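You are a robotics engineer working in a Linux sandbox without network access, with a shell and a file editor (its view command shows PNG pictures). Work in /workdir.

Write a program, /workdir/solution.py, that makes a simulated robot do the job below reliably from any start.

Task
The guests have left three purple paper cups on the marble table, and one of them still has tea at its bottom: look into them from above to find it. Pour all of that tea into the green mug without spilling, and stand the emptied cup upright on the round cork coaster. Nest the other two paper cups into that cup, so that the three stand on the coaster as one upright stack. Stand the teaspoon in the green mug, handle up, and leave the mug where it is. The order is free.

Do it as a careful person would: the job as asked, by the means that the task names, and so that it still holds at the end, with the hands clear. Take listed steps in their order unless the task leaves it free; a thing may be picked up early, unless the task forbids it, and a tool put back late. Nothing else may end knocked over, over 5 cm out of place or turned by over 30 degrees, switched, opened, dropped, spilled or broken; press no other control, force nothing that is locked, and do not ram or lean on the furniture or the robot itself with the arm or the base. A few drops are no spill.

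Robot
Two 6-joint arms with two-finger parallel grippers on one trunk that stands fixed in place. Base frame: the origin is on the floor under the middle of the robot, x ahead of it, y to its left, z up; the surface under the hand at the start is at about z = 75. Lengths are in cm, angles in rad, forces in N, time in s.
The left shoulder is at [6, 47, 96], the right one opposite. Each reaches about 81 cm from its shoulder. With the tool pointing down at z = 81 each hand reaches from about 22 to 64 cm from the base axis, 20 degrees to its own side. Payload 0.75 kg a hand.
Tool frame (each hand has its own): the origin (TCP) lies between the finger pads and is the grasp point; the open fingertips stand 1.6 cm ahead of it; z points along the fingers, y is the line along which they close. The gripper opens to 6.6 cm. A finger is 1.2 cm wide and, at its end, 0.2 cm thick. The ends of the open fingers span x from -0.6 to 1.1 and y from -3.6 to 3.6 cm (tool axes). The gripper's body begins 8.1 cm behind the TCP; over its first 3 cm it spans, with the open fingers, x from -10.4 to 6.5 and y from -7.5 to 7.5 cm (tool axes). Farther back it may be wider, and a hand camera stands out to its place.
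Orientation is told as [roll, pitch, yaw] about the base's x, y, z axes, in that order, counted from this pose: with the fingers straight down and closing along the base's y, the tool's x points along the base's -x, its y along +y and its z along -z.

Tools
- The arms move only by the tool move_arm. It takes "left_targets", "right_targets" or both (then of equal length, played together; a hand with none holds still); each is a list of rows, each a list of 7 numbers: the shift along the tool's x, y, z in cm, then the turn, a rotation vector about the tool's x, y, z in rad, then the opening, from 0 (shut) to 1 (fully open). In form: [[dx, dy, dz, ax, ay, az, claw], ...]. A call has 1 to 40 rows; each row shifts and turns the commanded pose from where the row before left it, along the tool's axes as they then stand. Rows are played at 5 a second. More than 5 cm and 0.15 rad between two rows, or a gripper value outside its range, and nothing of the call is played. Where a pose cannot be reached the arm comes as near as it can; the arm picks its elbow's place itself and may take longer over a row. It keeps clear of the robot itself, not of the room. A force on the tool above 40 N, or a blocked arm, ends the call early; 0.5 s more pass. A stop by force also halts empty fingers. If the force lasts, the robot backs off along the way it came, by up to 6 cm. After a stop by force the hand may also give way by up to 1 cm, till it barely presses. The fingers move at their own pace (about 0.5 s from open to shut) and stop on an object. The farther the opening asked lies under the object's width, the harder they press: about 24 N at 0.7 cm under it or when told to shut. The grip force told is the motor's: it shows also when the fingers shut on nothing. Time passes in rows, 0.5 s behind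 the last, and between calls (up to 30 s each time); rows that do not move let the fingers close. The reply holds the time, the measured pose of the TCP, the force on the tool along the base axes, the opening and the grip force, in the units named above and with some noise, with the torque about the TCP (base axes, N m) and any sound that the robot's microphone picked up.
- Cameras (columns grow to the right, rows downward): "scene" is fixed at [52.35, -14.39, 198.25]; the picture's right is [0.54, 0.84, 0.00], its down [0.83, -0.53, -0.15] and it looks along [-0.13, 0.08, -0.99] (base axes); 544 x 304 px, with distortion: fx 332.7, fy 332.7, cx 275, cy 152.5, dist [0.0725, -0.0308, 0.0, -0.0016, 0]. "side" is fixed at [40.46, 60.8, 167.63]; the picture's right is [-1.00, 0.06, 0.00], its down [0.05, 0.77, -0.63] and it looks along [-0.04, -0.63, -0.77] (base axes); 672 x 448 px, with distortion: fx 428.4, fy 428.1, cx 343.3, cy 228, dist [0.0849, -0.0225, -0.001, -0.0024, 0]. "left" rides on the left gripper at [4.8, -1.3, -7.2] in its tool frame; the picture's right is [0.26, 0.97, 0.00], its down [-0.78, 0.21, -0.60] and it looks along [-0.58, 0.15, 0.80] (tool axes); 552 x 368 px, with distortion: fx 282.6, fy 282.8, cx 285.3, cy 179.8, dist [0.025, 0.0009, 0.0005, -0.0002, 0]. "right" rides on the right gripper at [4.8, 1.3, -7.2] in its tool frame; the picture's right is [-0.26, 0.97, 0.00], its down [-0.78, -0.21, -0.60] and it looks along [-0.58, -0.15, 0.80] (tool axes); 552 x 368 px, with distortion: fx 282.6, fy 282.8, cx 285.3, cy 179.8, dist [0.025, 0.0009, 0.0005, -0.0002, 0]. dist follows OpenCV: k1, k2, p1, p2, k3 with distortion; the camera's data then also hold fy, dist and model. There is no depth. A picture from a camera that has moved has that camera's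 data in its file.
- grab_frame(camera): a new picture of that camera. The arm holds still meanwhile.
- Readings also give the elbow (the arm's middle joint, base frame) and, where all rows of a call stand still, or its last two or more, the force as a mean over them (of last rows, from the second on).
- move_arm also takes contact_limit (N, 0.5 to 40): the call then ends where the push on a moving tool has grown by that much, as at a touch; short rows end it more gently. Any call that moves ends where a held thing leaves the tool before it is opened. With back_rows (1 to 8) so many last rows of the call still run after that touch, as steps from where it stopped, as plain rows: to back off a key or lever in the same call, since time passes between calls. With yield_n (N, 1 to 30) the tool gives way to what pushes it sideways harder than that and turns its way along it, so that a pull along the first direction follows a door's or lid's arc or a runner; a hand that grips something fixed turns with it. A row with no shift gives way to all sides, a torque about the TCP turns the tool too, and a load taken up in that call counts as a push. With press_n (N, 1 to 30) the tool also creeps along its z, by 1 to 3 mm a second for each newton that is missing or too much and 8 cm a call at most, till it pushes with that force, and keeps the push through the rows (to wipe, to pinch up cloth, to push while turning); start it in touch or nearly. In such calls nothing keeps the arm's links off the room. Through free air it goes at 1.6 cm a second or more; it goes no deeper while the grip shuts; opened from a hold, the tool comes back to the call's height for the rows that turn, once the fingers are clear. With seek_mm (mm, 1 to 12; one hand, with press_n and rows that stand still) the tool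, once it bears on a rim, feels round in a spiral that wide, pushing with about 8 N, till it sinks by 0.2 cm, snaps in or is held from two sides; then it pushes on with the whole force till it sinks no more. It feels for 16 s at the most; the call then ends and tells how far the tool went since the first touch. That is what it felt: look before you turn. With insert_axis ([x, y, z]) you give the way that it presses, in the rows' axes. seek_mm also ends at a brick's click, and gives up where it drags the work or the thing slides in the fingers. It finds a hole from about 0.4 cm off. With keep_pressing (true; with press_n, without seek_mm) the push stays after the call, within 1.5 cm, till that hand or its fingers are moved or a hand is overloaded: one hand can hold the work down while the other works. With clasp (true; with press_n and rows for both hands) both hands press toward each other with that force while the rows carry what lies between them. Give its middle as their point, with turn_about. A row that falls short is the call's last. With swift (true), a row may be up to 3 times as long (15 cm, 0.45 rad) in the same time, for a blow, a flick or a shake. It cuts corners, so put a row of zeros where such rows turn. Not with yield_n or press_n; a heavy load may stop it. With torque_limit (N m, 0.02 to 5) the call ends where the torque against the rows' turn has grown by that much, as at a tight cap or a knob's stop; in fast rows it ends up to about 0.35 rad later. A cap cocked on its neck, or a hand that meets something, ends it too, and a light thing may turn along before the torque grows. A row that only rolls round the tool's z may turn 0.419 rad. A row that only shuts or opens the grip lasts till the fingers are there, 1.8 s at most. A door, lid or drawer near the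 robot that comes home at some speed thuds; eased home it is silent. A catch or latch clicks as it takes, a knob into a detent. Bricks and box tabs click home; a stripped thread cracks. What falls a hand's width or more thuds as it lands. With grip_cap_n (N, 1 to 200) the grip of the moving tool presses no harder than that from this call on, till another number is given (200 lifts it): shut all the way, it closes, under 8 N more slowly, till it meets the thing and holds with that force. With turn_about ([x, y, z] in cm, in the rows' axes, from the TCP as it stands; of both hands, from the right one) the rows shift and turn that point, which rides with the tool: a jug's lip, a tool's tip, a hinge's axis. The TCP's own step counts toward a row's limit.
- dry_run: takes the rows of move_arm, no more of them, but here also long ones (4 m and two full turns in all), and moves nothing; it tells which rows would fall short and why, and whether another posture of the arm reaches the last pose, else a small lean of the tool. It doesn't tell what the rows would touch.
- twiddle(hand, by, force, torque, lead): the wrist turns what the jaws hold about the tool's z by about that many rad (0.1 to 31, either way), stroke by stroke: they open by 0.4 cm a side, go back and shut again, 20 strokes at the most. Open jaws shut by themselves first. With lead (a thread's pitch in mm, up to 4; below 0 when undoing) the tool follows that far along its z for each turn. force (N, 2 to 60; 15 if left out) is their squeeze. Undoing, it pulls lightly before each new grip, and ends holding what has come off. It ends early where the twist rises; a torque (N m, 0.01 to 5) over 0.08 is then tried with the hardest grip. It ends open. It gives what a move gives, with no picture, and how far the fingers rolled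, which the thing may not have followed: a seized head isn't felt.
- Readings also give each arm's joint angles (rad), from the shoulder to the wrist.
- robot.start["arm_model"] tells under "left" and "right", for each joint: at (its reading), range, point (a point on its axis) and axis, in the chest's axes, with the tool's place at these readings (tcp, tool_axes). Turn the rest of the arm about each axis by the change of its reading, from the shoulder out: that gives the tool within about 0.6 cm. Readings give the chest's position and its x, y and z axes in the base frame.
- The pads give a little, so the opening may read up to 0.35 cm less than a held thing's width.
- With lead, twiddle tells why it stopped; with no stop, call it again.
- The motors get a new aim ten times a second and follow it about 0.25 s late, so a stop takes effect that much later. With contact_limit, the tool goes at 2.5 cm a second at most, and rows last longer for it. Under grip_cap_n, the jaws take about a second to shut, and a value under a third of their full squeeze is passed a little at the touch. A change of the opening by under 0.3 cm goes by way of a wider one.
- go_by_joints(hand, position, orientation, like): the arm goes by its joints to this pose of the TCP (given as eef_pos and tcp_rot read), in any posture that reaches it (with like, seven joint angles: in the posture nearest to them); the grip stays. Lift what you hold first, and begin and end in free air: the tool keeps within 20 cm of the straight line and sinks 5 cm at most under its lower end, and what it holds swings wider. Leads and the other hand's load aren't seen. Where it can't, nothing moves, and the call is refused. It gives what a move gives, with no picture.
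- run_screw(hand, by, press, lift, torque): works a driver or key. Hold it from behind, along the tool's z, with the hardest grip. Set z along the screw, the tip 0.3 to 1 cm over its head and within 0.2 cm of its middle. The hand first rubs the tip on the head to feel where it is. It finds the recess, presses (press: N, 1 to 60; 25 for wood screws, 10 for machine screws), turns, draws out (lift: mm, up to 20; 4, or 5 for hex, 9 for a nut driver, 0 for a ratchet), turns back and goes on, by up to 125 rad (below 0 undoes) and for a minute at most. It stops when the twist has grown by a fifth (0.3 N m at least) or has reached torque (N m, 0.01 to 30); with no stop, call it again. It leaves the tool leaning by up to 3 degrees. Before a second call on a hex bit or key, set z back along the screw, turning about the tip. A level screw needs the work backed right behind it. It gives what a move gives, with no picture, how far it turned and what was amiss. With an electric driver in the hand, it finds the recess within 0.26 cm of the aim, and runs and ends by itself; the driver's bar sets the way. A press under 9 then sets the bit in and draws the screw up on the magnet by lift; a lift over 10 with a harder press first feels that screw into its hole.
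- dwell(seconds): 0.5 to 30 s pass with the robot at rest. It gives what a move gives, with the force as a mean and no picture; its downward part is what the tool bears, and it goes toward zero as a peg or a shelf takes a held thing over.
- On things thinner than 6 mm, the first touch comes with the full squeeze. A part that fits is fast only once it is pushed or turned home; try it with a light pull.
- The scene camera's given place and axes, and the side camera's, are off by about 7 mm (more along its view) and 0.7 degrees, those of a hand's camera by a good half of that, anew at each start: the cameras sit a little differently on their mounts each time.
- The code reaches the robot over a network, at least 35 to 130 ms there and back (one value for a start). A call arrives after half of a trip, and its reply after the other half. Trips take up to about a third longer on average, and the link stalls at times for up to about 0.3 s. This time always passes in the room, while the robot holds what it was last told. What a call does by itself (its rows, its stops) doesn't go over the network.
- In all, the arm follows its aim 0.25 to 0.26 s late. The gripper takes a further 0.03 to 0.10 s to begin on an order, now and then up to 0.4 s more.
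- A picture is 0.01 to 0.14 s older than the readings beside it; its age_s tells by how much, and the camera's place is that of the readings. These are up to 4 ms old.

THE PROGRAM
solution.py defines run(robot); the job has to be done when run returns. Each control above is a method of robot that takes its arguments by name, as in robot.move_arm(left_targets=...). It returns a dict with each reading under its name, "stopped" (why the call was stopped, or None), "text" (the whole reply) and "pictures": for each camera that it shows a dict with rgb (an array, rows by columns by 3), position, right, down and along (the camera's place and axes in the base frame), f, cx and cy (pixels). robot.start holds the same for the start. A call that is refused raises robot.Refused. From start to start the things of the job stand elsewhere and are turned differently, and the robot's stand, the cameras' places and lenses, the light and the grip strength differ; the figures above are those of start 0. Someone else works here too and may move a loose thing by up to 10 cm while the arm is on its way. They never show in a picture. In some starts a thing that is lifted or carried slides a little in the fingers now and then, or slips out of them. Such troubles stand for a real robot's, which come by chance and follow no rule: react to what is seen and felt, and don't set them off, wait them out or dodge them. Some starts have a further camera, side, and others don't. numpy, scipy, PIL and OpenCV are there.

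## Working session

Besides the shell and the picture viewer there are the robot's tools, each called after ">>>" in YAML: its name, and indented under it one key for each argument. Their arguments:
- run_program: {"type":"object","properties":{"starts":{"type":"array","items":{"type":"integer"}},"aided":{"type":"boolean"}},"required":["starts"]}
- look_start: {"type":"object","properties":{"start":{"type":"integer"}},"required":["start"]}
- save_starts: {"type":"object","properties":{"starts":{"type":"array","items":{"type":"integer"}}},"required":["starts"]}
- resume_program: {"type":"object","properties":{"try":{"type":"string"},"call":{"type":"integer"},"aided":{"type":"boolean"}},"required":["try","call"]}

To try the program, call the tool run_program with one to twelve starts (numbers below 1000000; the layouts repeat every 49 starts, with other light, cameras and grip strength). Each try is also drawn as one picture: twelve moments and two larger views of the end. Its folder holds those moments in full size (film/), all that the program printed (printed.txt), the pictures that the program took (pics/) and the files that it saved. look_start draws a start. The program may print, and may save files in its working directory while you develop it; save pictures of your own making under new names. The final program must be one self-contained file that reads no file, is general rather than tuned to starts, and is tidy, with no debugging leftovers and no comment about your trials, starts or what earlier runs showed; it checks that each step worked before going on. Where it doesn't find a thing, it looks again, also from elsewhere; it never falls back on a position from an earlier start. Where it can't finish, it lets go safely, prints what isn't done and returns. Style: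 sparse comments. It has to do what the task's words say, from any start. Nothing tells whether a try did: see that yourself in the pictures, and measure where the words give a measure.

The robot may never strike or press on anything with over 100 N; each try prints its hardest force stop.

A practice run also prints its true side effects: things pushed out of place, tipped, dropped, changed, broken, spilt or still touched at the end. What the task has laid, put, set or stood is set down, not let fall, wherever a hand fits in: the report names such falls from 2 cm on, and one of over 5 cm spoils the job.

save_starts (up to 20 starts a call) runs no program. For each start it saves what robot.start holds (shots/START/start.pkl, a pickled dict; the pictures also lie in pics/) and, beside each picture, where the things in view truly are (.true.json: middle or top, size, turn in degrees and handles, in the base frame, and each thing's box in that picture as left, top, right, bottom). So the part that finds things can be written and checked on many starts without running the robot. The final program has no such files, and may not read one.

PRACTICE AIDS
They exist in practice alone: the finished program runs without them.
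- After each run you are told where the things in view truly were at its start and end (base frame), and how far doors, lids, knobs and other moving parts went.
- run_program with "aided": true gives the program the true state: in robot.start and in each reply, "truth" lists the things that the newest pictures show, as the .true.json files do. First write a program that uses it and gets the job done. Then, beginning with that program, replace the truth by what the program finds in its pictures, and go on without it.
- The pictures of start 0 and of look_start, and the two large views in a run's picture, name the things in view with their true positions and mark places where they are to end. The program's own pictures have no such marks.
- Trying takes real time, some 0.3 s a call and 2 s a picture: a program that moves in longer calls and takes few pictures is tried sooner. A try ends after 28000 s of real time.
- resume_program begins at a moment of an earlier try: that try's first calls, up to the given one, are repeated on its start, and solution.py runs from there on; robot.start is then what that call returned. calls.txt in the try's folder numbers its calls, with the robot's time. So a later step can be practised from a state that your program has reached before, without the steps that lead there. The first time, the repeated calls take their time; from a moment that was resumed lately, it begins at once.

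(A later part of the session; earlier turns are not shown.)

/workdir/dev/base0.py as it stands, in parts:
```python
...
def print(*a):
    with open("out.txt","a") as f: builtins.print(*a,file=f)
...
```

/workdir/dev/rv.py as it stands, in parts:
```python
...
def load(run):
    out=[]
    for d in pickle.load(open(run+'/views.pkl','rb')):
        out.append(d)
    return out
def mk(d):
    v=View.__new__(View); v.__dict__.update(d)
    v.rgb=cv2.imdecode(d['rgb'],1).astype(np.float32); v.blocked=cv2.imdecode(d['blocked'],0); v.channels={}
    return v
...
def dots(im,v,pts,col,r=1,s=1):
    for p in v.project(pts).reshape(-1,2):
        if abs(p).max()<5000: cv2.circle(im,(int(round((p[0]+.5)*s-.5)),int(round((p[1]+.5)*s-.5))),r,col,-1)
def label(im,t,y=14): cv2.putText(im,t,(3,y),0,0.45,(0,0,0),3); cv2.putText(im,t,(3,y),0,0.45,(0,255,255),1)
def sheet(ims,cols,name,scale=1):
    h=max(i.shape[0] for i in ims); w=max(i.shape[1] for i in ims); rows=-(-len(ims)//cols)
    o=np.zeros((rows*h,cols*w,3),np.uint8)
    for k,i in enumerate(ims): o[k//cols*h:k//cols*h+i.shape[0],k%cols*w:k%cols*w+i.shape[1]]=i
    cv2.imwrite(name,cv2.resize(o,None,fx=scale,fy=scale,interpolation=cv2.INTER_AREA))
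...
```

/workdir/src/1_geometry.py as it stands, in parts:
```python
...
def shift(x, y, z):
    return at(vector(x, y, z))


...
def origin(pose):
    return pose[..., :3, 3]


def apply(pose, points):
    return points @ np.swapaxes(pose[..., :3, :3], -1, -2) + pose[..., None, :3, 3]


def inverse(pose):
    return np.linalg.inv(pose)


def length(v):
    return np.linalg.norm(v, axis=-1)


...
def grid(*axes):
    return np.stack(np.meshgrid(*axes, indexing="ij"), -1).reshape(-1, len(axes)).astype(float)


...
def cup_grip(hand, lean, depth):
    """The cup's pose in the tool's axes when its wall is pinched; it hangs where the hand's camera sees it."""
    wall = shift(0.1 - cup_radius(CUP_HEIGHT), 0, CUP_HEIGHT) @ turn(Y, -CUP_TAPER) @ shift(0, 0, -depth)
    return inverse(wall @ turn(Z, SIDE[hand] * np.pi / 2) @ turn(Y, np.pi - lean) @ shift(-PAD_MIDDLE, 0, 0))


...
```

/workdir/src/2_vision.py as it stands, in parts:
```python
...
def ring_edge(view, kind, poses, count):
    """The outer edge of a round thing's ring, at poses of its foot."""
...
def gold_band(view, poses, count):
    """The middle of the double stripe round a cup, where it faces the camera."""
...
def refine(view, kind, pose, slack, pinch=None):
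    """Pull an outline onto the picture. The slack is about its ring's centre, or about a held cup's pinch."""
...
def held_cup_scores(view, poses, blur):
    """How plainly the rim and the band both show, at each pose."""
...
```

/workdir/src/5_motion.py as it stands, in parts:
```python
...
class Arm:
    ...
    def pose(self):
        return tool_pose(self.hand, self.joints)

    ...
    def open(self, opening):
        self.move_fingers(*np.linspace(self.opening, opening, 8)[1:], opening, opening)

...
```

View /workdir/v/a.png

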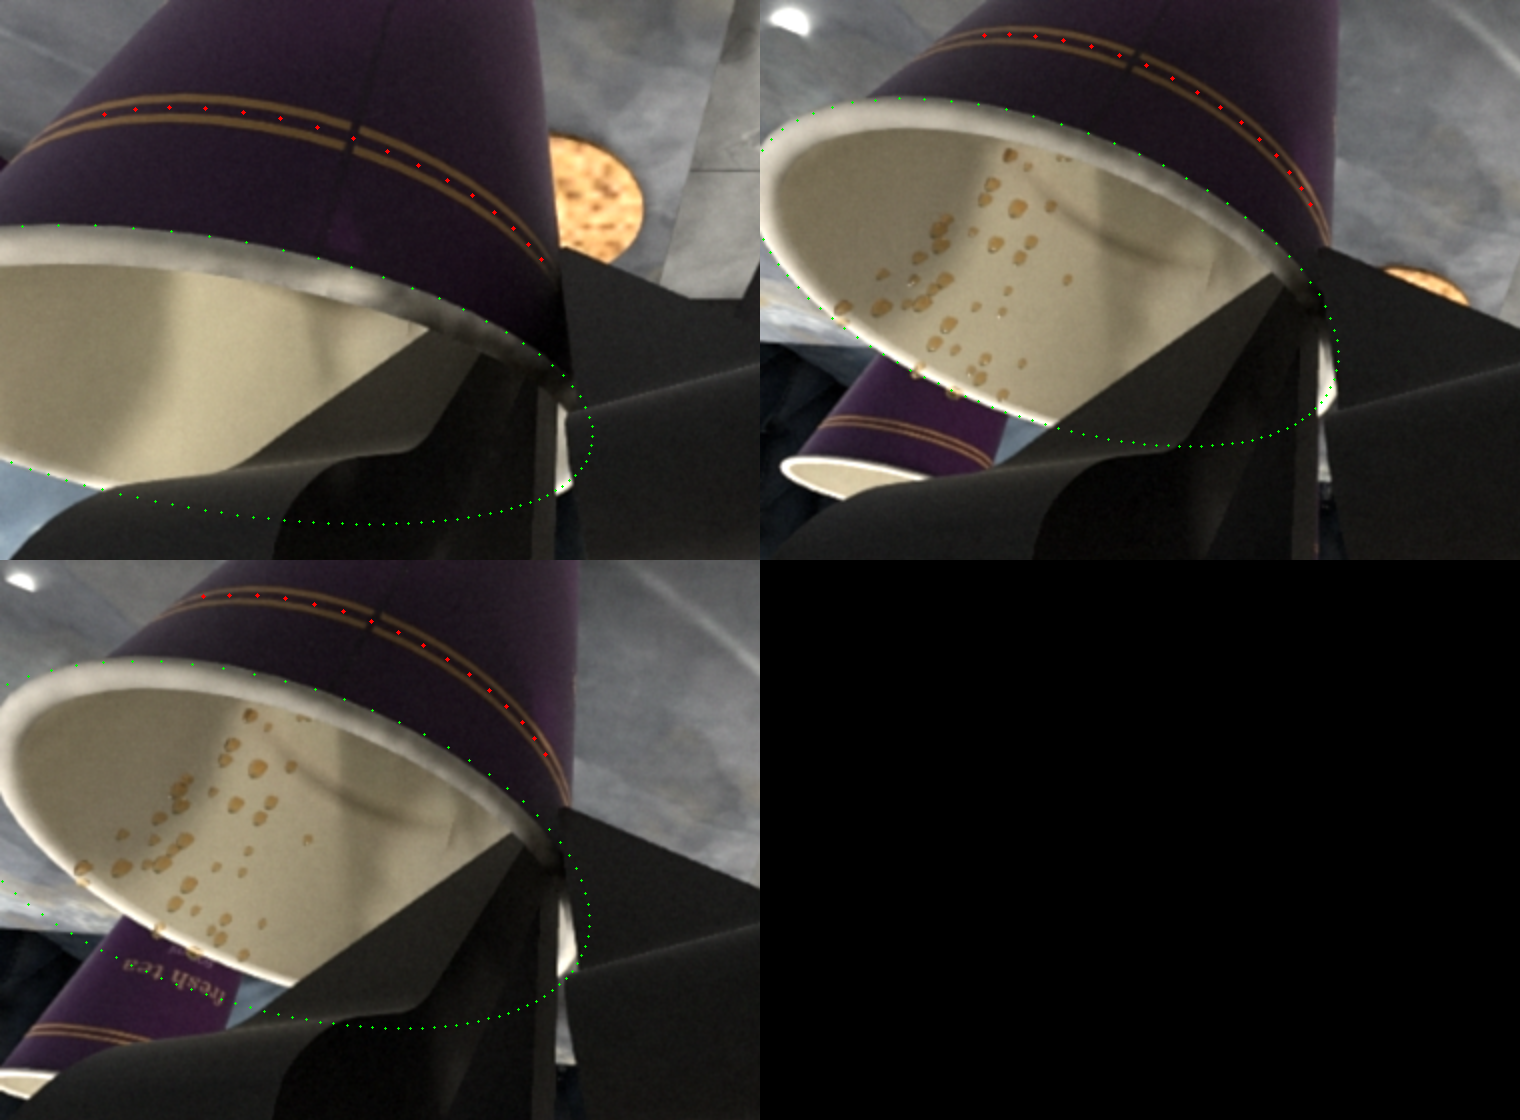

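```bash
cd /workdir && cat dev/t_slide.py; for r in 008 009 010 012; do python3 dev/t_slide.py $r; done 2>&1 | cut -c1-200 | tail -50; grep MOVED runs/012_*/out.txt | cut -c1-220
```

```text
import sys,glob,re
for pre in sys.argv[1:]:
  for run in sorted(glob.glob('runs/%s_*'%pre)):
    out=[];cur=None
    for l in open(run+'/out.txt'):
        if '> pick cup' in l: cur=[]; out.append(cur)
        m=re.search(r'pinch \[\S+ \S+ (\S+)\] turned \[(\S+) (\S+) (\S+)\]',l)
        if m and cur is not None: cur.append((float(m[1]),max(abs(float(m[i])) for i in (2,3))))
    print(run[5:],' | '.join('%.1f %+.1f %.0fd'%(c[0][0],c[-1][0]-c[0][0],max(x[1] for x in c)) for c in out if c))
008_start10 13.9 -0.1 1d | 14.1 +0.1 1d | 14.7 -0.0 1d | 14.5 -0.1 2d
008_start11 13.8 -0.0 1d | 14.8 +0.1 1d | 14.4 +0.0 1d
008_start12 14.4 +0.1 1d | 14.8 +0.0 1d | 14.3 +0.1 1d
008_start13 13.8 +0.0 7d | 14.6 +0.1 1d | 14.5 -0.4 2d | 14.5 +0.1 1d
008_start14 14.3 +0.1 0d | 14.4 -0.0 0d | 14.1 +0.0 2d | 14.4 +0.0 1d
008_start2 13.8 +0.4 4d | 14.5 -0.2 2d | 14.5 -0.0 1d
008_start3 14.3 -0.1 1d | 14.6 +0.1 1d | 14.8 -0.1 2d
008_start4 13.8 -0.0 2d | 14.4 -0.7 3d | 14.6 +0.1 1d
008_start5 13.8 +0.1 1d | 14.7 -0.1 1d | 14.4 +0.2 2d
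008_start7 
008_start8 13.7 +0.1 1d | 14.7 +0.0 1d | 14.4 +0.0 3d
008_start9 14.0 +0.3 3d | 14.1 -0.0 1d | 14.7 -0.1 1d | 14.9 -0.0 3d | 14.5 -0.2 2d
009_start10 13.7 +0.1 1d | 14.3 +0.0 0d | 14.3 +0.1 0d | 14.4 -0.1 1d
009_start2 13.8 +0.1 1d | 14.4 -0.3 3d | 14.5 +0.0 1d
009_start3 14.0 -0.1 1d | 14.3 +0.1 1d | 14.7 -0.0 1d
009_start4 13.8 +0.1 1d | 14.9 -0.0 1d | 15.0 -0.0 2d
009_start7 13.7 +0.0 1d | 14.5 +0.0 0d | 14.6 +0.0 1d | 14.8 +0.1 1d
009_start8 13.8 -0.0 2d | 14.3 -0.1 3d | 14.8 -0.1 3d
010_start11 14.1 -0.1 0d | 14.5 +0.0 0d | 14.3 -0.0 1d
010_start12 13.7 +0.1 1d | 14.6 +0.1 1d | 14.4 -0.2 1d
010_start13 13.9 +0.1 4d | 14.5 -0.0 1d | 14.1 -0.1 2d | 14.5 +0.0 5d
010_start14 14.0 +0.1 0d | 14.2 -0.1 1d | 14.7 +0.0 2d | 15.0 +0.0 2d
010_start15 14.3 +0.1 1d | 14.4 +0.0 1d | 14.3 +0.1 1d
010_start16 13.9 -0.0 4d | 14.2 -0.0 0d | 14.7 +0.0 1d
010_start17 14.0 -0.1 1d | 14.4 +0.0 0d | 14.5 -0.2 2d
010_start18 14.0 +0.1 4d | 14.3 +0.1 0d | 14.7 +0.1 1d | 14.8 +0.2 2d
010_start19 14.8 +0.1 4d | 14.3 +0.1 1d | 14.4 +0.1 1d | 14.5 +0.0 1d
010_start5 13.7 +0.1 0d | 14.6 +0.1 1d | 14.6 +0.1 1d
010_start56 13.9 +0.0 2d | 14.3 -0.1 1d | 14.7 -0.1 2d | 14.7 +0.1 1d
010_start57 14.5 +0.0 1d | 14.6 +0.2 2d | 15.3 -0.1 2d
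012_start16 14.6 +0.0 2d | 14.9 +0.0 1d | 14.5 +0.0 0d
012_start17 13.9 +0.1 1d | 14.8 -0.1 1d | 15.4 -0.0 2d
012_start18 14.0 +1.5 4d
012_start19 14.0 +1.8 5d | 14.6 +0.0 1d | 14.8 +0.0 1d | 14.6 +0.0 0d
012_start49 14.0 +0.1 3d | 15.0 -0.0 2d | 15.0 +0.1 2d | 15.5 -0.5 2d
012_start50 13.7 +0.1 1d | 14.9 -0.7 4d | 15.2 -0.1 2d
012_start51 13.9 +0.0 0d | 15.1 +0.0 2d | 15.2 +0.1 2d
012_start52 13.8 +0.0 2d | 14.9 -0.1 1d | 15.1 -0.0 2d
012_start53 14.1 -0.0 1d | 15.0 -0.0 1d | 15.0 +0.1 2d
012_start55 14.4 +0.0 3d | 14.7 -0.0 1d | 14.7 +0.0 1d | 15.1 +0.4 3d
012_start58 13.9 +0.0 1d | 14.2 +0.0 1d | 14.6 +0.0 1d | 14.9 +0.1 3d | 15.1 -0.4 2d
012_start60 14.2 +0.1 4d | 14.9 +0.0 1d | 14.8 +0.1 1d
runs/012_start16/out.txt:115   214     ** MOVED used paper cup [32.4 34.1 86.4] -> [(array([32.5, 33.9, 84.7]), 0)] tcp ['[36 36 94]', '[29 -45 116]']
runs/012_start16/out.txt:141   257     ** MOVED used paper cup [32.3 33.9 88.2] -> [(array([32.5, 33.9, 86.4]), 0)] tcp ['[29 36 95]', '[29 -45 116]']
runs/012_start16/out.txt:180   331      ** MOVED teaspoon [42.7  8.1 82.9] -> [(array([42.7,  9.6, 82.1]), 67)] tcp ['[33 46 116]', '[43 8 86]']
runs/012_start17/out.txt:127   252     ** MOVED used paper cup [34.3 37.1 86.5] -> [(array([34.3, 37.1, 84.7]), 0)] tcp ['[37 40 93]', '[29 -45 116]']
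runs/012_start17/out.txt:160   304     ** MOVED used paper cup [34.1 36.8 87. ] -> [(array([34. , 36.7, 86.2]), 0)] tcp ['[31 34 95]', '[29 -45 116]']
runs/012_start17/out.txt:206   396      ** MOVED teaspoon [37.3 -5.8 82.8] -> [(array([35.7, -4.2, 82.3]), 71)] tcp ['[30 45 117]', '[38 -6 87]']
runs/012_start18/out.txt: 91   167      ** MOVED used paper cup [35.8  1.9 83. ] -> [(array([43.1, -5.1, 78.8]), 84)] tcp ['[30 45 118]', '[33 -1 88]']
runs/012_start19/out.txt:137   242    ** MOVED used paper cup [38.8 32.5 83.3] -> [(array([39.6, 32.9, 83.4]), 2), (array([39.1, 32.7, 89.4]), 2)] tcp ['[41 36 101]', '[30 -45 118]']
runs/012_start19/out.txt:139   247     ** MOVED used paper cup [38.9 32.6 86.5] -> [(array([39.4, 33.1, 84.7]), 0)] tcp ['[41 36 93]', '[30 -45 118]']
runs/012_start19/out.txt:164   291     ** MOVED used paper cup [39.2 33.1 87.8] -> [(array([39.3, 33.1, 86. ]), 0)] tcp ['[35 34 95]', '[29 -45 118]']
runs/012_start19/out.txt:241   422      ** MOVED teaspoon [ 42.3 -19.6  83.6] -> [(array([ 41.3, -17.6,  82.3]), 72)] tcp ['[30 45 118]', '[43 -20 86]']
runs/012_start49/out.txt:  7    16     ** MOVED used paper cup [46.4 30.4 82.7] -> [(array([37.4, 32. , 82.7]), 0)] tcp ['[39 44 102]', '[32 -46 116]']
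runs/012_start49/out.txt:141   250     ** MOVED used paper cup [32.9 15.4 86.2] -> [(array([33. , 15.5, 84.7]), 0)] tcp ['[29 17 93]', '[29 -45 118]']
runs/012_start49/out.txt:173   298     ** MOVED used paper cup [32.7 15.5 87.1] -> [(array([32.3, 15.6, 86.4]), 0)] tcp ['[29 15 95]', '[29 -45 118]']
runs/012_start49/out.txt:217   378      ** MOVED teaspoon [ 40.5 -20.5  83.7] -> [(array([ 42.2, -22.1,  82.3]), 73)] tcp ['[30 45 117]', '[40 -19 87]']
runs/012_start50/out.txt: 95   192     ** MOVED used paper cup [46.4 35.6 82.7] -> [(array([48.1, 29.6, 82.7]), 0)] tcp ['[32 46 116]', '[29 -45 116]']
runs/012_start50/out.txt:119   221     ** MOVED used paper cup [32.8 42.9 87.2] -> [(array([33.2, 43.1, 84.8]), 0)] tcp ['[35 39 94]', '[29 -45 116]']
runs/012_start50/out.txt:147   269     ** MOVED used paper cup [32.9 42.9 87.3] -> [(array([33. , 42.8, 86.2]), 0)] tcp ['[31 40 95]', '[29 -45 116]']
runs/012_start50/out.txt:188   354      ** MOVED teaspoon [43.1 -1.1 83.9] -> [(array([45.3, -1.2, 82.3]), 72)] tcp ['[32 45 117]', '[42 -1 87]']
runs/012_start51/out.txt:116   220     ** MOVED used paper cup [33.9 30.8 86. ] -> [(array([34.2, 30.9, 85.2]), 0)] tcp ['[38 33 93]', '[30 -45 118]']
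runs/012_start51/out.txt:148   272     ** MOVED used paper cup [34.  31.1 87.8] -> [(array([34. , 31.1, 86.5]), 0)] tcp ['[33 35 95]', '[30 -44 119]']
runs/012_start51/out.txt:188   344      ** MOVED teaspoon [34.7  3.1 83.9] -> [(array([34.6,  5.3, 82.3]), 73)] tcp ['[30 45 116]', '[35 2 87]']
runs/012_start52/out.txt:115   211     ** MOVED used paper cup [44.2 36.8 86.4] -> [(array([44.2, 36.8, 85.1]), 0)] tcp ['[40 36 93]', '[30 -44 119]']
runs/012_start52/out.txt:146   258     ** MOVED used paper cup [44.2 36.6 87.9] -> [(array([44.1, 36.6, 86.5]), 0)] tcp ['[41 34 95]', '[30 -44 119]']
runs/012_start52/out.txt:184   335      ** MOVED teaspoon [37.4  1.5 84.3] -> [(array([37.4,  3.8, 82.3]), 72)] tcp ['[30 45 117]', '[37 1 87]']
runs/012_start53/out.txt:117   220     ** MOVED used paper cup [32.1 33.2 86.2] -> [(array([32.2, 33.2, 84.7]), 0)] tcp ['[36 36 93]', '[29 -45 116]']
runs/012_start53/out.txt:145   268     ** MOVED used paper cup [32.  33.3 87.5] -> [(array([32.1, 33.2, 86.4]), 0)] tcp ['[31 37 95]', '[29 -45 116]']
runs/012_start53/out.txt:185   340      ** MOVED teaspoon [36.4 -1.6 83.4] -> [(array([37.6, -1.2, 82. ]), 67)] tcp ['[30 45 117]', '[36 -1 87]']
runs/012_start55/out.txt:143   259     ** MOVED used paper cup [33.3 35.8 86.5] -> [(array([33.3, 35.8, 85.1]), 0)] tcp ['[37 38 93]', '[29 -45 116]']
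runs/012_start55/out.txt:148   274     ** MOVED used paper cup [63.3 29.  82.7] -> [(array([69.9, 22.8, 82.7]), 0)] tcp ['[32 46 115]', '[29 -45 116]']
runs/012_start55/out.txt:180   313     ** MOVED used paper cup [33.2 35.8 87.9] -> [(array([33.2, 35.8, 86.8]), 0)] tcp ['[29 37 96]', '[29 -45 116]']
runs/012_start55/out.txt:225   396      ** MOVED teaspoon [43.3 -9.6 83.2] -> [(array([42.2, -7.4, 82.2]), 70)] tcp ['[31 45 117]', '[44 -11 87]']
runs/012_start58/out.txt:184   300     ** MOVED used paper cup [41.2 26.9 86.2] -> [(array([40.7, 26.4, 84.7]), 0)] tcp ['[39 24 93]', '[30 -45 118]']
runs/012_start58/out.txt:215   350     ** MOVED used paper cup [40.9 26.3 87.5] -> [(array([40.8, 26.7, 86. ]), 0)] tcp ['[38 24 95]', '[30 -45 118]']
runs/012_start58/out.txt:255   421      ** MOVED teaspoon [ 46.2 -14.3  83. ] -> [(array([ 45.8, -12.9,  81.9]), 65)] tcp ['[32 45 117]', '[47 -15 86]']
runs/012_start60/out.txt:124   227     ** MOVED used paper cup [35.2 31.8 86.4] -> [(array([35. , 31.7, 84.7]), 0)] tcp ['[38 34 94]', '[29 -44 119]']
runs/012_start60/out.txt:154   273     ** MOVED used paper cup [35.2 31.5 87.7] -> [(array([35.1, 31.5, 86. ]), 0)] tcp ['[33 28 95]', '[29 -44 119]']
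runs/012_start60/out.txt:193   346      ** MOVED teaspoon [46.4 -0.8 83.9] -> [(array([46.4,  0.5, 82.3]), 71)] tcp ['[32 45 117]', '[46 -2 86]']
```

```bash
cd /workdir && grep -n "in hand\|> pick\|plan \|> set_down" runs/012_start19/out.txt | cut -c1-170 | head -24; echo; grep -n "in hand\|> pick\|plan \|> set_down" runs/010_start18/out.txt | cut -c1-170 | head -8;  echo; grep -n "in hand\|> pick\|plan \|> set_down" runs/010_start19/out.txt | cut -c1-170 | head -8; grep -h "spoon grip\|SETBACK" runs/010_start1[89]/out.txt runs/012_start19/out.txt | cut -c1-170
```

```text
19: 35    73    > pick cup 
20: 35    73     plan ('right', 'lean -0.55')
26: 44    87     in hand: pinch [-4.17 0.22 14.02] turned [1.6 0.1 -3.9] tilt 1.6 true 1 err [0.00 0.33 -0.02] open 0.35 33.7
32: 47    94     in hand: pinch [-4.32 0.23 15.44] turned [4.9 2.3 2.1] tilt 52.2 true 55 err [0.29 -0.18 0.10] open 0.3 32.9
36: 52    97    in hand: pinch [-4.29 0.23 15.39] turned [0.2 -0.4 -0.6] tilt 49.6 true 53 err [0.39 -0.19 0.15] open 0.3 33.1
38: 54   100    in hand: pinch [-4.17 0.23 15.16] turned [1.1 -1.3 -2.4] tilt 56.2 true 60 err [0.49 -0.40 0.26] open 0.3 32.8
42: 58   104    in hand: pinch [-4.32 0.23 15.40] turned [-0.4 0.7 1.5] tilt 66.4 true 69 err [0.40 -0.19 -0.05] open 0.3 33.0
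44: 60   108    in hand: pinch [-4.23 0.23 15.30] turned [0.5 -0.5 -1.0] tilt 71.8 true 75 err [0.46 -0.31 -0.02] open 0.3 32.6
46: 62   113    in hand: pinch [-4.08 0.23 14.86] turned [2.1 -1.8 -4.7] tilt 77.8 true 83 err [0.78 -0.75 -0.04] open 0.25 32.7
48: 64   118    in hand: pinch [-4.24 0.23 15.26] turned [-1.8 1.9 3.9] tilt 89.8 true 93 err [0.50 -0.22 -0.26] open 0.25 33.2
50: 66   122    in hand: pinch [-4.18 0.23 15.20] turned [0.2 -0.1 -0.5] tilt 101.0 true 105 err [0.50 -0.19 -0.38] open 0.25 32.5
65: 74   136      in hand: pinch [-4.27 0.23 15.48] turned [-1.0 0.6 1.5] tilt 0.8 true 5 err [0.16 0.21 0.51] open 0.25 32.9
66: 74   136     > set_down 
68: 82   145      in hand: pinch [-4.54 0.22 15.82] turned [-1.1 1.0 5.7] tilt 1.8 true 2 err [0.04 0.20 -0.13] open 0.25 32.6
72: 88   158    > pick cup 
73: 88   158     plan ('left', 'lean -0.00')
79: 97   172     in hand: pinch [-4.32 -0.25 14.63] turned [-0.3 0.7 -0.1] tilt 0.8 true 1 err [0.04 0.07 0.01] open 0.07 33.3
85:100   176     in hand: pinch [-4.35 -0.25 14.67] turned [-0.3 0.1 -0.1] tilt 1.2 true 1 err [-0.01 0.05 -0.07] open 0.07 32.2
87:101   176    > set_down 
89:104   180     in hand: pinch [-4.37 -0.25 14.68] turned [-0.1 0.0 0.1] tilt 0.0 true 1 err [-0.09 0.07 -0.11] open 0.07 33.6
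99:116   207    > pick cup 
100:116   207     plan ('left', 'lean -0.00')
106:126   228     in hand: pinch [-4.32 -0.25 14.76] turned [0.9 1.4 -0.4] tilt 1.8 true 2 err [-0.43 0.16 -0.16] open 0.1 32.9
111:129   233     in hand: pinch [-4.32 -0.25 14.77] turned [0.4 0.8 -0.5] tilt 2.1 true 3 err [-0.39 0.06 -0.04] open 0.1 32.9

19: 35    78    > pick cup 
20: 35    78     plan ('right', 'lean -0.40')
26: 44    94     in hand: pinch [-4.11 0.23 13.96] turned [0.4 -0.3 -1.1] tilt 0.2 true 0 err [0.52 -0.06 0.01] open 0.25 32.9
28: 47   100     in hand: pinch [-4.08 0.24 14.06] turned [3.5 -0.2 0.5] tilt 49.8 true 50 err [0.24 -0.07 0.01] open 0.2 33.2
33: 53   104    in hand: pinch [-4.08 0.24 14.04] turned [-0.1 -0.3 0.1] tilt 49.9 true 50 err [0.19 -0.05 0.06] open 0.2 32.9
35: 55   107    in hand: pinch [-4.09 0.24 14.09] turned [-0.3 -0.3 -0.0] tilt 57.5 true 58 err [0.23 -0.04 0.02] open 0.2 33.7
40: 60   112    in hand: pinch [-4.09 0.24 14.08] turned [0.2 -0.0 0.5] tilt 65.7 true 66 err [0.21 0.02 0.02] open 0.2 33.4
42: 62   116    in hand: pinch [-4.10 0.24 14.06] turned [0.0 -0.1 -0.2] tilt 72.8 true 73 err [0.27 0.04 0.00] open 0.2 33.4

19: 35    73    > pick cup 
20: 35    73     plan ('right', 'lean -0.55')
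26: 45    90     in hand: pinch [-4.33 0.21 14.85] turned [0.5 1.8 -0.7] tilt 1.5 true 2 err [0.07 0.33 -0.04] open 0.3 32.4
28: 48    96     in hand: pinch [-4.35 0.21 14.82] turned [0.3 0.9 -0.2] tilt 50.0 true 50 err [0.04 0.23 -0.15] open 0.3 32.7
32: 54   100    in hand: pinch [-4.33 0.21 14.79] turned [0.2 0.6 0.5] tilt 50.5 true 51 err [0.02 0.18 -0.09] open 0.3 33.3
34: 56   103    in hand: pinch [-4.35 0.21 14.81] turned [0.2 0.2 -0.0] tilt 58.0 true 58 err [0.05 0.20 -0.10] open 0.3 32.6
40: 61   107     in hand: pinch [-4.37 0.22 14.88] turned [3.2 -0.0 0.8] tilt 50.4 true 51 err [0.00 0.20 -0.19] open 0.28 32.9
51: 69   112     in hand: pinch [-4.37 0.22 14.87] turned [0.1 0.1 -0.1] tilt 50.0 true 50 err [0.04 0.28 -0.11] open 0.28 32.9
190   348     SETBACK pick the teaspoon is no longer where it was
212   388     SETBACK pick the teaspoon is no longer where it was
242   441     SETBACK pick the grip on the teaspoon is too weak
271   497     SETBACK pick the grip on the teaspoon is too weak
303   554     SETBACK pick the grip on the teaspoon is too weak
333   609     SETBACK pick the grip on the teaspoon is too weak
 58   103    SETBACK pour the mug has been moved
220   364     SETBACK pick the grip on the teaspoon is too weak
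255   423     SETBACK pick the grip on the teaspoon is too weak
289   484     SETBACK pick the grip on the teaspoon is too weak
329   551     SETBACK pick the grip on the teaspoon is too weak
368   620     SETBACK pick the grip on the teaspoon is too weak
413   712     SETBACK pick the grip on the teaspoon is too weak
192   337     spoon grip 0.65 32.7 believed [51.5 -52.0 75.8] tilt -0 ('true', '[51.2 -52.4 75.7]', -176.0, 0, [75.0, 76.5])
193   339     spoon grip 0.62 33.0 believed [50.8 -51.5 77.3] tilt -2 ('true', '[50.5 -52.0 77.0]', -177.0, 2, [76.0, 77.9])
197   349      spoon grip 0.62 32.6 believed [42.0 -4.0 80.9] tilt 0 ('true', '[42.1 -4.2 80.6]', -16.0, 7, [79.1, 82.1])
230   401     spoon grip 0.65 33.2 believed [42.1 -4.0 75.8] tilt -0 ('true', '[41.9 -4.1 75.7]', -16.0, 0, [75.0, 76.4])
231   403     spoon grip 0.65 33.3 believed [41.8 -4.5 77.7] tilt 1 ('true', '[41.6 -4.6 77.5]', -16.0, 1, [76.7, 78.3])
233   410      spoon grip 0.65 33.0 believed [42.5 -19.5 94.7] tilt 89 ('true', '[42.4 -19.7 94.9]', 120.0, 90, [87.9, 101.9])
```

```bash
cd /workdir && sed -n '/^12[0-9] \|^13[0-9] \|^14[0-3] /p' runs/012_start19/out.txt | cut -c1-200
```

```text
120   220     sight left cup True [55.3 42.5 75.0] err [-0.29 0.25] sur 0.9 seen 0.79 sup 0.97 
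121   222     settle left [0.04 -0.12 0.07] -> [0.04 -0.12 0.07] 0 q [-0.0 0.6 1.1 0.1 1.4 2.6] F [3 0 5]
122   222     sight left cup True [55.3 42.5 75.0] err [-0.30 0.26] sur 0.5 seen 0.73 sup 0.96 
125   228     settle left [-0.09 -0.21 -1.16] -> [0.01 0.13 0.09] 1 q [-0.0 0.6 1.1 0.1 1.5 2.6] F [25 -0 0]
126   228     in hand: pinch [-4.32 -0.25 14.76] turned [0.9 1.4 -0.4] tilt 1.8 true 2 err [-0.43 0.16 -0.16] open 0.1 32.9
126   228    > bring 
127   228     sight scene cup True [59.7 26.6 75.0] err [-0.20 0.28] sur 0.3 seen 1.00 sup 1.00 
127   228     sight scene mug True [42.5 -19.6 75.0] err [-0.06 0.32] sur 1.1 seen 1.00 sup 1.00 
127   228     sight scene cup True [38.6 32.7 75.6] err [-0.25 0.17] sur 0.4 seen 1.00 sup 1.00 ([75.6, 91.1], 0)
129   233     in hand: pinch [-4.32 -0.25 14.77] turned [0.4 0.8 -0.5] tilt 2.1 true 3 err [-0.39 0.06 -0.04] open 0.1 32.9
130   233     sight left cup True [38.6 32.7 75.6] err [-0.25 0.17] sur 0.7 seen 0.36 sup 0.91 ([75.6, 91.1], 0)
132   236    settle left [0.18 0.21 0.77] -> [0.09 -0.01 0.10] 1 q [0.2 0.1 1.4 0.1 1.7 2.6] F [-4 1 -1]
133   236    in hand: pinch [-4.31 -0.25 14.77] turned [0.2 0.4 -0.6] tilt 0.8 true 2 err [-0.39 0.13 -0.04] open 0.1 32.6
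134   236    sight left cup True [38.5 32.7 75.6] err [-0.25 0.17] sur 0.5 seen 0.39 sup 0.95 ([75.6, 91.1], 0)
136   240    settle left [0.09 0.05 0.19] -> [-0.02 -0.11 -0.09] 1 q [0.2 0.1 1.6 0.1 1.5 2.6] F [-7 1 -1]
137   242    ** MOVED used paper cup [38.8 32.5 83.3] -> [(array([39.6, 32.9, 83.4]), 2), (array([39.1, 32.7, 89.4]), 2)] tcp ['[41 36 101]', '[30 -45 118]']
137   242    settle left [0.12 0.02 0.05] -> [0.12 0.02 0.05] 0 q [0.2 0.1 1.7 0.1 1.3 2.6] F [1 -1 5]
138   245    settle left [-0.07 -0.05 0.02] -> [-0.07 -0.05 0.02] 0 q [0.3 0.2 1.8 0.1 1.3 2.6] F [0 0 6]
138   245    > release 
139   247     ** MOVED used paper cup [38.9 32.6 86.5] -> [(array([39.4, 33.1, 84.7]), 0)] tcp ['[41 36 93]', '[30 -45 118]']
140   250   > find_lost
142   252    sight left cup True [39.2 33.3 76.8] err [-0.24 0.19] sur 0.6 seen 1.00 sup 1.00 ([76.9, 92.4], 0)
143   259    inspect cup tea False spoon False foot [39.2 33.3 76.8] 
143   259   > nest_one
143   259    > pick cup 
143   259     plan ('left', 'lean -0.00')
```

```bash
cd /workdir && cat > dev/t_held2.py <<'E'
import sys,time; sys.path.insert(0,'dev')
from rv import *
np.set_printoptions(precision=2,suppress=True,linewidth=200)
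SL=(0.08, 0.15, 0.4, 0.06, 0.012, 1e-3)
def best(view,tool,seeds,again=False):
    fits=[refine(view,'cup',tool@g,SL,origin(inverse(g))) for g in seeds]
    sc=held_cup_scores(view,np.array([f.pose for f in fits]),1.2); i=np.argmax(sc)
    return fits[i],sc[i]
def old(view,tool):
    lean, depth, sideways = grid(np.arange(-0.3, 0.95, 0.04), np.arange(-1.0, 2.6, 0.12), [-0.2, 0, 0.2]).T
    grips = cup_grip(view.camera, lean, depth) @ shift(0, sideways, 0)
    return best(view,tool,grips[np.argsort(-held_cup_scores(view, tool @ grips, 2.0))[:4]])
def new(view,tool):
    lean, depth, sideways = grid(np.arange(-0.3, 0.95, 0.04), np.arange(-1.0, 2.6, 0.12), [-0.2, 0, 0.2]).T
    seeds=[]
    for out in (0,0.3):
        grips = cup_grip(view.camera, lean, depth) @ shift(out, sideways, 0)
        seeds+=list(grips[np.argsort(-held_cup_scores(view, tool @ grips, 2.0))[:4]])
    return best(view,tool,seeds)
R=[]
for run in sorted(sum([glob.glob('runs/%s*'%a) for a in sys.argv[1:]],[])):
    o=[]
    for d in load(run):
        if 'see_cup' in d['why']:
            view=mk(d); tool=d['arms'][d['camera']][0]
            (f0,s0),(f1,s1)=old(view,tool),new(view,tool)
            g=d['grip']; f2,s2=best(view,tool,[g])
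            R.append((s0,s1,s2,f1.support))
            if max(s1,s2)>s0+0.05 or s1<0.5: print(run[5:],d['n'],'%.2f %.2f %.2f'%(s0,s1,s2),'sup %.2f %.2f'%(f0.support,f1.support),origin(inverse(f0.pose)@tool),origin(inverse(f1.pose)@tool),origin(inverse(f2.pose)@tool),flush=True)
R=np.array(R); print(len(R),np.percentile(R,[0,1,5,50],axis=0))
E
time python3 dev/t_held2.py 012_start18 012_start19 012_start55 012_start50 012_start49 012_start58
```

```text
012_start18 80 0.46 0.77 0.79 sup 0.86 1.00 [-4.16  0.25 15.47] [-4.52 -0.16 15.88] [-4.45  0.19 15.75]
012_start19 47 0.59 0.86 0.04 sup 0.74 0.98 [-4.32  0.26 15.44] [-4.63 -0.11 15.85] [-4.01  0.55 15.03]
012_start19 52 0.59 0.88 0.60 sup 0.78 0.99 [-4.28  0.32 15.39] [-4.64 -0.16 15.88] [-4.34  0.16 15.47]
012_start19 54 0.61 0.96 0.53 sup 0.77 0.99 [-4.15  0.47 15.16] [-4.63 -0.11 15.84] [-4.31  0.17 15.42]
012_start19 58 0.60 0.95 0.61 sup 0.78 1.00 [-4.32  0.28 15.4 ] [-4.66 -0.08 15.85] [-4.39  0.01 15.49]
012_start19 60 0.57 0.83 0.56 sup 0.78 0.99 [-4.21  0.41 15.3 ] [-4.63 -0.1  15.88] [-4.18  0.32 15.23]
012_start19 62 0.59 0.78 0.53 sup 0.77 0.97 [-4.02  0.7  14.86] [-4.67 -0.13 15.89] [-4.2   0.31 15.18]
012_start19 64 0.55 0.61 0.58 sup 0.77 0.94 [-4.23  0.42 15.26] [-4.67 -0.12 15.88] [-4.12  0.1  14.99]
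012_start19 66 0.52 0.62 0.56 sup 0.79 0.95 [-4.16  0.47 15.2 ] [-4.66 -0.15 15.91] [-4.14  0.28 15.13]
012_start19 74 0.44 0.70 0.46 sup 0.78 0.98 [-4.27  0.31 15.48] [-4.62 -0.14 15.97] [-4.13  0.27 15.18]
012_start19 97 0.47 0.47 0.47 sup 1.00 1.00 [-4.32 -0.23 14.63] [-4.32 -0.23 14.63] [-4.33 -0.24 14.65]
012_start19 100 0.36 0.36 0.35 sup 1.00 1.00 [-4.35 -0.25 14.67] [-4.41 -0.25 14.79] [-4.35 -0.24 14.68]
012_start19 104 0.38 0.39 0.38 sup 1.00 1.00 [-4.37 -0.26 14.68] [-4.43 -0.26 14.78] [-4.38 -0.26 14.69]
012_start19 151 0.42 0.42 0.42 sup 1.00 1.00 [-4.3  -0.29 14.64] [-4.3  -0.29 14.64] [-4.31 -0.27 14.66]
012_start19 154 0.28 0.28 0.27 sup 0.83 0.83 [-4.23 -0.3  14.52] [-4.23 -0.3  14.52] [-4.3  -0.27 14.64]
012_start19 158 0.29 0.29 0.29 sup 0.88 0.88 [-4.32 -0.3  14.65] [-4.32 -0.3  14.65] [-4.34 -0.26 14.68]
012_start49 93 0.48 0.48 0.48 sup 1.00 1.00 [-4.4  -0.2  15.01] [-4.4  -0.2  15.01] [-4.4  -0.2  15.02]
012_start49 97 0.47 0.47 0.47 sup 1.00 1.00 [-4.38 -0.22 15.  ] [-4.38 -0.22 15.  ] [-4.37 -0.26 14.98]
012_start49 102 0.49 0.49 0.49 sup 1.00 1.00 [-4.41 -0.25 14.98] [-4.41 -0.25 14.98] [-4.4  -0.26 14.95]
012_start49 124 0.44 0.44 0.44 sup 0.95 0.95 [-4.36 -0.16 14.99] [-4.36 -0.16 14.99] [-4.36 -0.16 15.  ]
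012_start49 128 0.48 0.48 0.50 sup 0.95 0.95 [-4.39 -0.2  14.98] [-4.39 -0.2  14.98] [-4.39 -0.26 14.96]
012_start49 133 0.48 0.48 0.49 sup 0.97 0.97 [-4.35 -0.18 15.05] [-4.35 -0.18 15.05] [-4.35 -0.23 15.04]
012_start49 162 0.48 0.48 0.44 sup 0.81 0.81 [-4.21 -0.34 15.04] [-4.21 -0.34 15.04] [-4.48 -0.27 15.53]
012_start49 167 0.42 0.46 0.42 sup 0.81 0.91 [-4.22 -0.3  15.06] [-4.54  0.05 15.69] [-4.23 -0.2  15.03]
012_start50 134 0.42 0.42 0.42 sup 1.00 1.00 [-4.41 -0.19 15.25] [-4.41 -0.19 15.25] [-4.4  -0.22 15.24]
012_start55 70 1.22 1.22 1.28 sup 0.97 0.97 [-4.16  0.37 14.5 ] [-4.16  0.37 14.5 ] [-4.16  0.23 14.48]
012_start55 164 0.74 0.90 0.74 sup 0.88 1.00 [-4.17 -0.35 15.08] [-4.47  0.09 15.51] [-4.16 -0.35 15.07]
012_start58 48 0.53 0.79 0.53 sup 1.00 0.89 [-4.17 -0.14 13.94] [-4.41  0.08 14.34] [-4.18 -0.13 13.96]
012_start58 58 0.63 0.76 0.66 sup 1.00 1.00 [-4.18 -0.19 13.95] [-4.24 -0.18 14.05] [-4.2  -0.23 14.  ]
012_start58 137 0.42 0.42 0.41 sup 1.00 1.00 [-4.33 -0.31 14.58] [-4.33 -0.31 14.58] [-4.34 -0.29 14.59]
012_start58 142 0.42 0.42 0.42 sup 1.00 1.00 [-4.34 -0.29 14.61] [-4.34 -0.29 14.61] [-4.35 -0.26 14.62]
111 [[0.28 0.28 0.   0.81]
 [0.29 0.29 0.02 0.83]
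 [0.42 0.42 0.36 0.9 ]
 [0.71 0.74 0.7  1.  ]]
real	0m55.518s
user	0m52.094s
sys	0m3.519s
```

```bash
cd /workdir && cat > dev/t_held3.py <<'E'
import sys; sys.path.insert(0,'dev')
a=sys.argv[1:]; sys.argv=sys.argv[:1]
exec(open('dev/t_held2.py').read().split('R=[]')[0])
ims=[]
for x in a:
    run,n=x.split(':')
    for d in load('runs/'+run):
        if d['n']==int(n):
            view=mk(d); tool=d['arms'][d['camera']][0]
            im=cv2.resize(img(view,1.3,False),None,fx=1.5,fy=1.5)
            for f,col in((old,(0,0,255)),(new,(0,255,0))):
                fit,s=f(view,tool); P=fit.pose[None]
                dots(im,view,ring_edge(view,'cup',P,96).points,col,1,1.5); dots(im,view,gold_band(view,P,16).points,col,2,1.5)
                c=apply(fit.pose,np.array([[0,0,7.75]]))[0]
                t=min((t for t in d['truth'] if 'cup' in t['name'] and 'centre' in t),key=lambda t:length(np.array(t['centre'])-c))
                print(x,f.__name__,c-t['centre'],'tilt %.1f'%np.degrees(np.arccos(fit.pose[2,2])),t['tilt'])
            label(im,x); ims.append(im)
sheet(ims,2,'v/a.png')
E
python3 dev/t_held3.py 012_start49:167 012_start55:164 012_start58:48 012_start19:154; grep "in hand" runs/012_start49/out.txt | tail -3 | cut -c1-150; grep "in hand" runs/012_start55/out.txt | tail -3 | cut -c1-150; grep "in hand" runs/012_start58/out.txt | head -4 | cut -c1-150
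```

```text
012_start49:167 old [0.58 0.26 0.57] tilt 0.4 3
012_start49:167 new [ 0.74  0.16 -0.15] tilt 2.1 3
012_start55:164 old [ 0.37 -0.41  0.63] tilt 2.3 5
012_start55:164 new [ 0.31 -0.48  0.  ] tilt 3.9 5
012_start58:48 old [ 0.37 -0.08  0.07] tilt 1.1 1
012_start58:48 new [ 0.42  0.08 -0.4 ] tilt 1.9 1
012_start19:154 old [-0.05  0.16  0.12] tilt 1.5 0
012_start19:154 new [-0.05  0.16  0.12] tilt 1.5 0
158   278     in hand: pinch [-4.49 -0.24 15.53] turned [2.3 2.5 -2.6] tilt 3.4 true 4 err [0.60 0.52 -0.12] open 0.14 33.5
162   284     in hand: pinch [-4.22 -0.24 15.04] turned [-1.2 -1.9 4.1] tilt 3.3 true 2 err [0.48 0.34 0.54] open 0.14 33.2
167   287    in hand: pinch [-4.22 -0.24 15.06] turned [0.3 -0.1 -0.7] tilt 0.4 true 3 err [0.58 0.26 0.57] open 0.14 32.4
164   290     in hand: pinch [-4.18 -0.22 15.08] turned [-2.2 1.0 1.7] tilt 2.3 true 5 err [0.37 -0.41 0.63] open 0.23 32.9
167   297     in hand: pinch [-4.47 -0.21 15.49] turned [1.7 3.3 -3.0] tilt 3.0 true 3 err [0.22 -0.52 -0.05] open 0.23 32.8
173   301    in hand: pinch [-4.49 -0.21 15.50] turned [-0.1 0.1 0.0] tilt 0.2 true 1 err [0.24 -0.54 -0.09] open 0.23 32.8
 48    95     in hand: pinch [-4.17 -0.23 13.94] turned [-0.7 -0.6 -1.3] tilt 1.1 true 1 err [0.37 -0.08 0.07] open 0.24 28.7
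 52    98      in hand: pinch [-4.18 -0.23 14.02] turned [-0.2 -0.5 -0.2] tilt 1.3 true 1 err [0.25 -0.09 0.15] open 0.24 28.8
 58   105      in hand: pinch [-4.18 -0.23 13.95] turned [-0.4 -0.1 0.1] tilt 0.3 true 1 err [0.22 -0.12 0.13] open 0.22 28.7
 74   134     in hand: pinch [-4.17 0.25 14.22] turned [0.1 -0.0 2.8] tilt 0.2 true 1 err [0.42 -0.01 0.05] open 0.16 29.3
```

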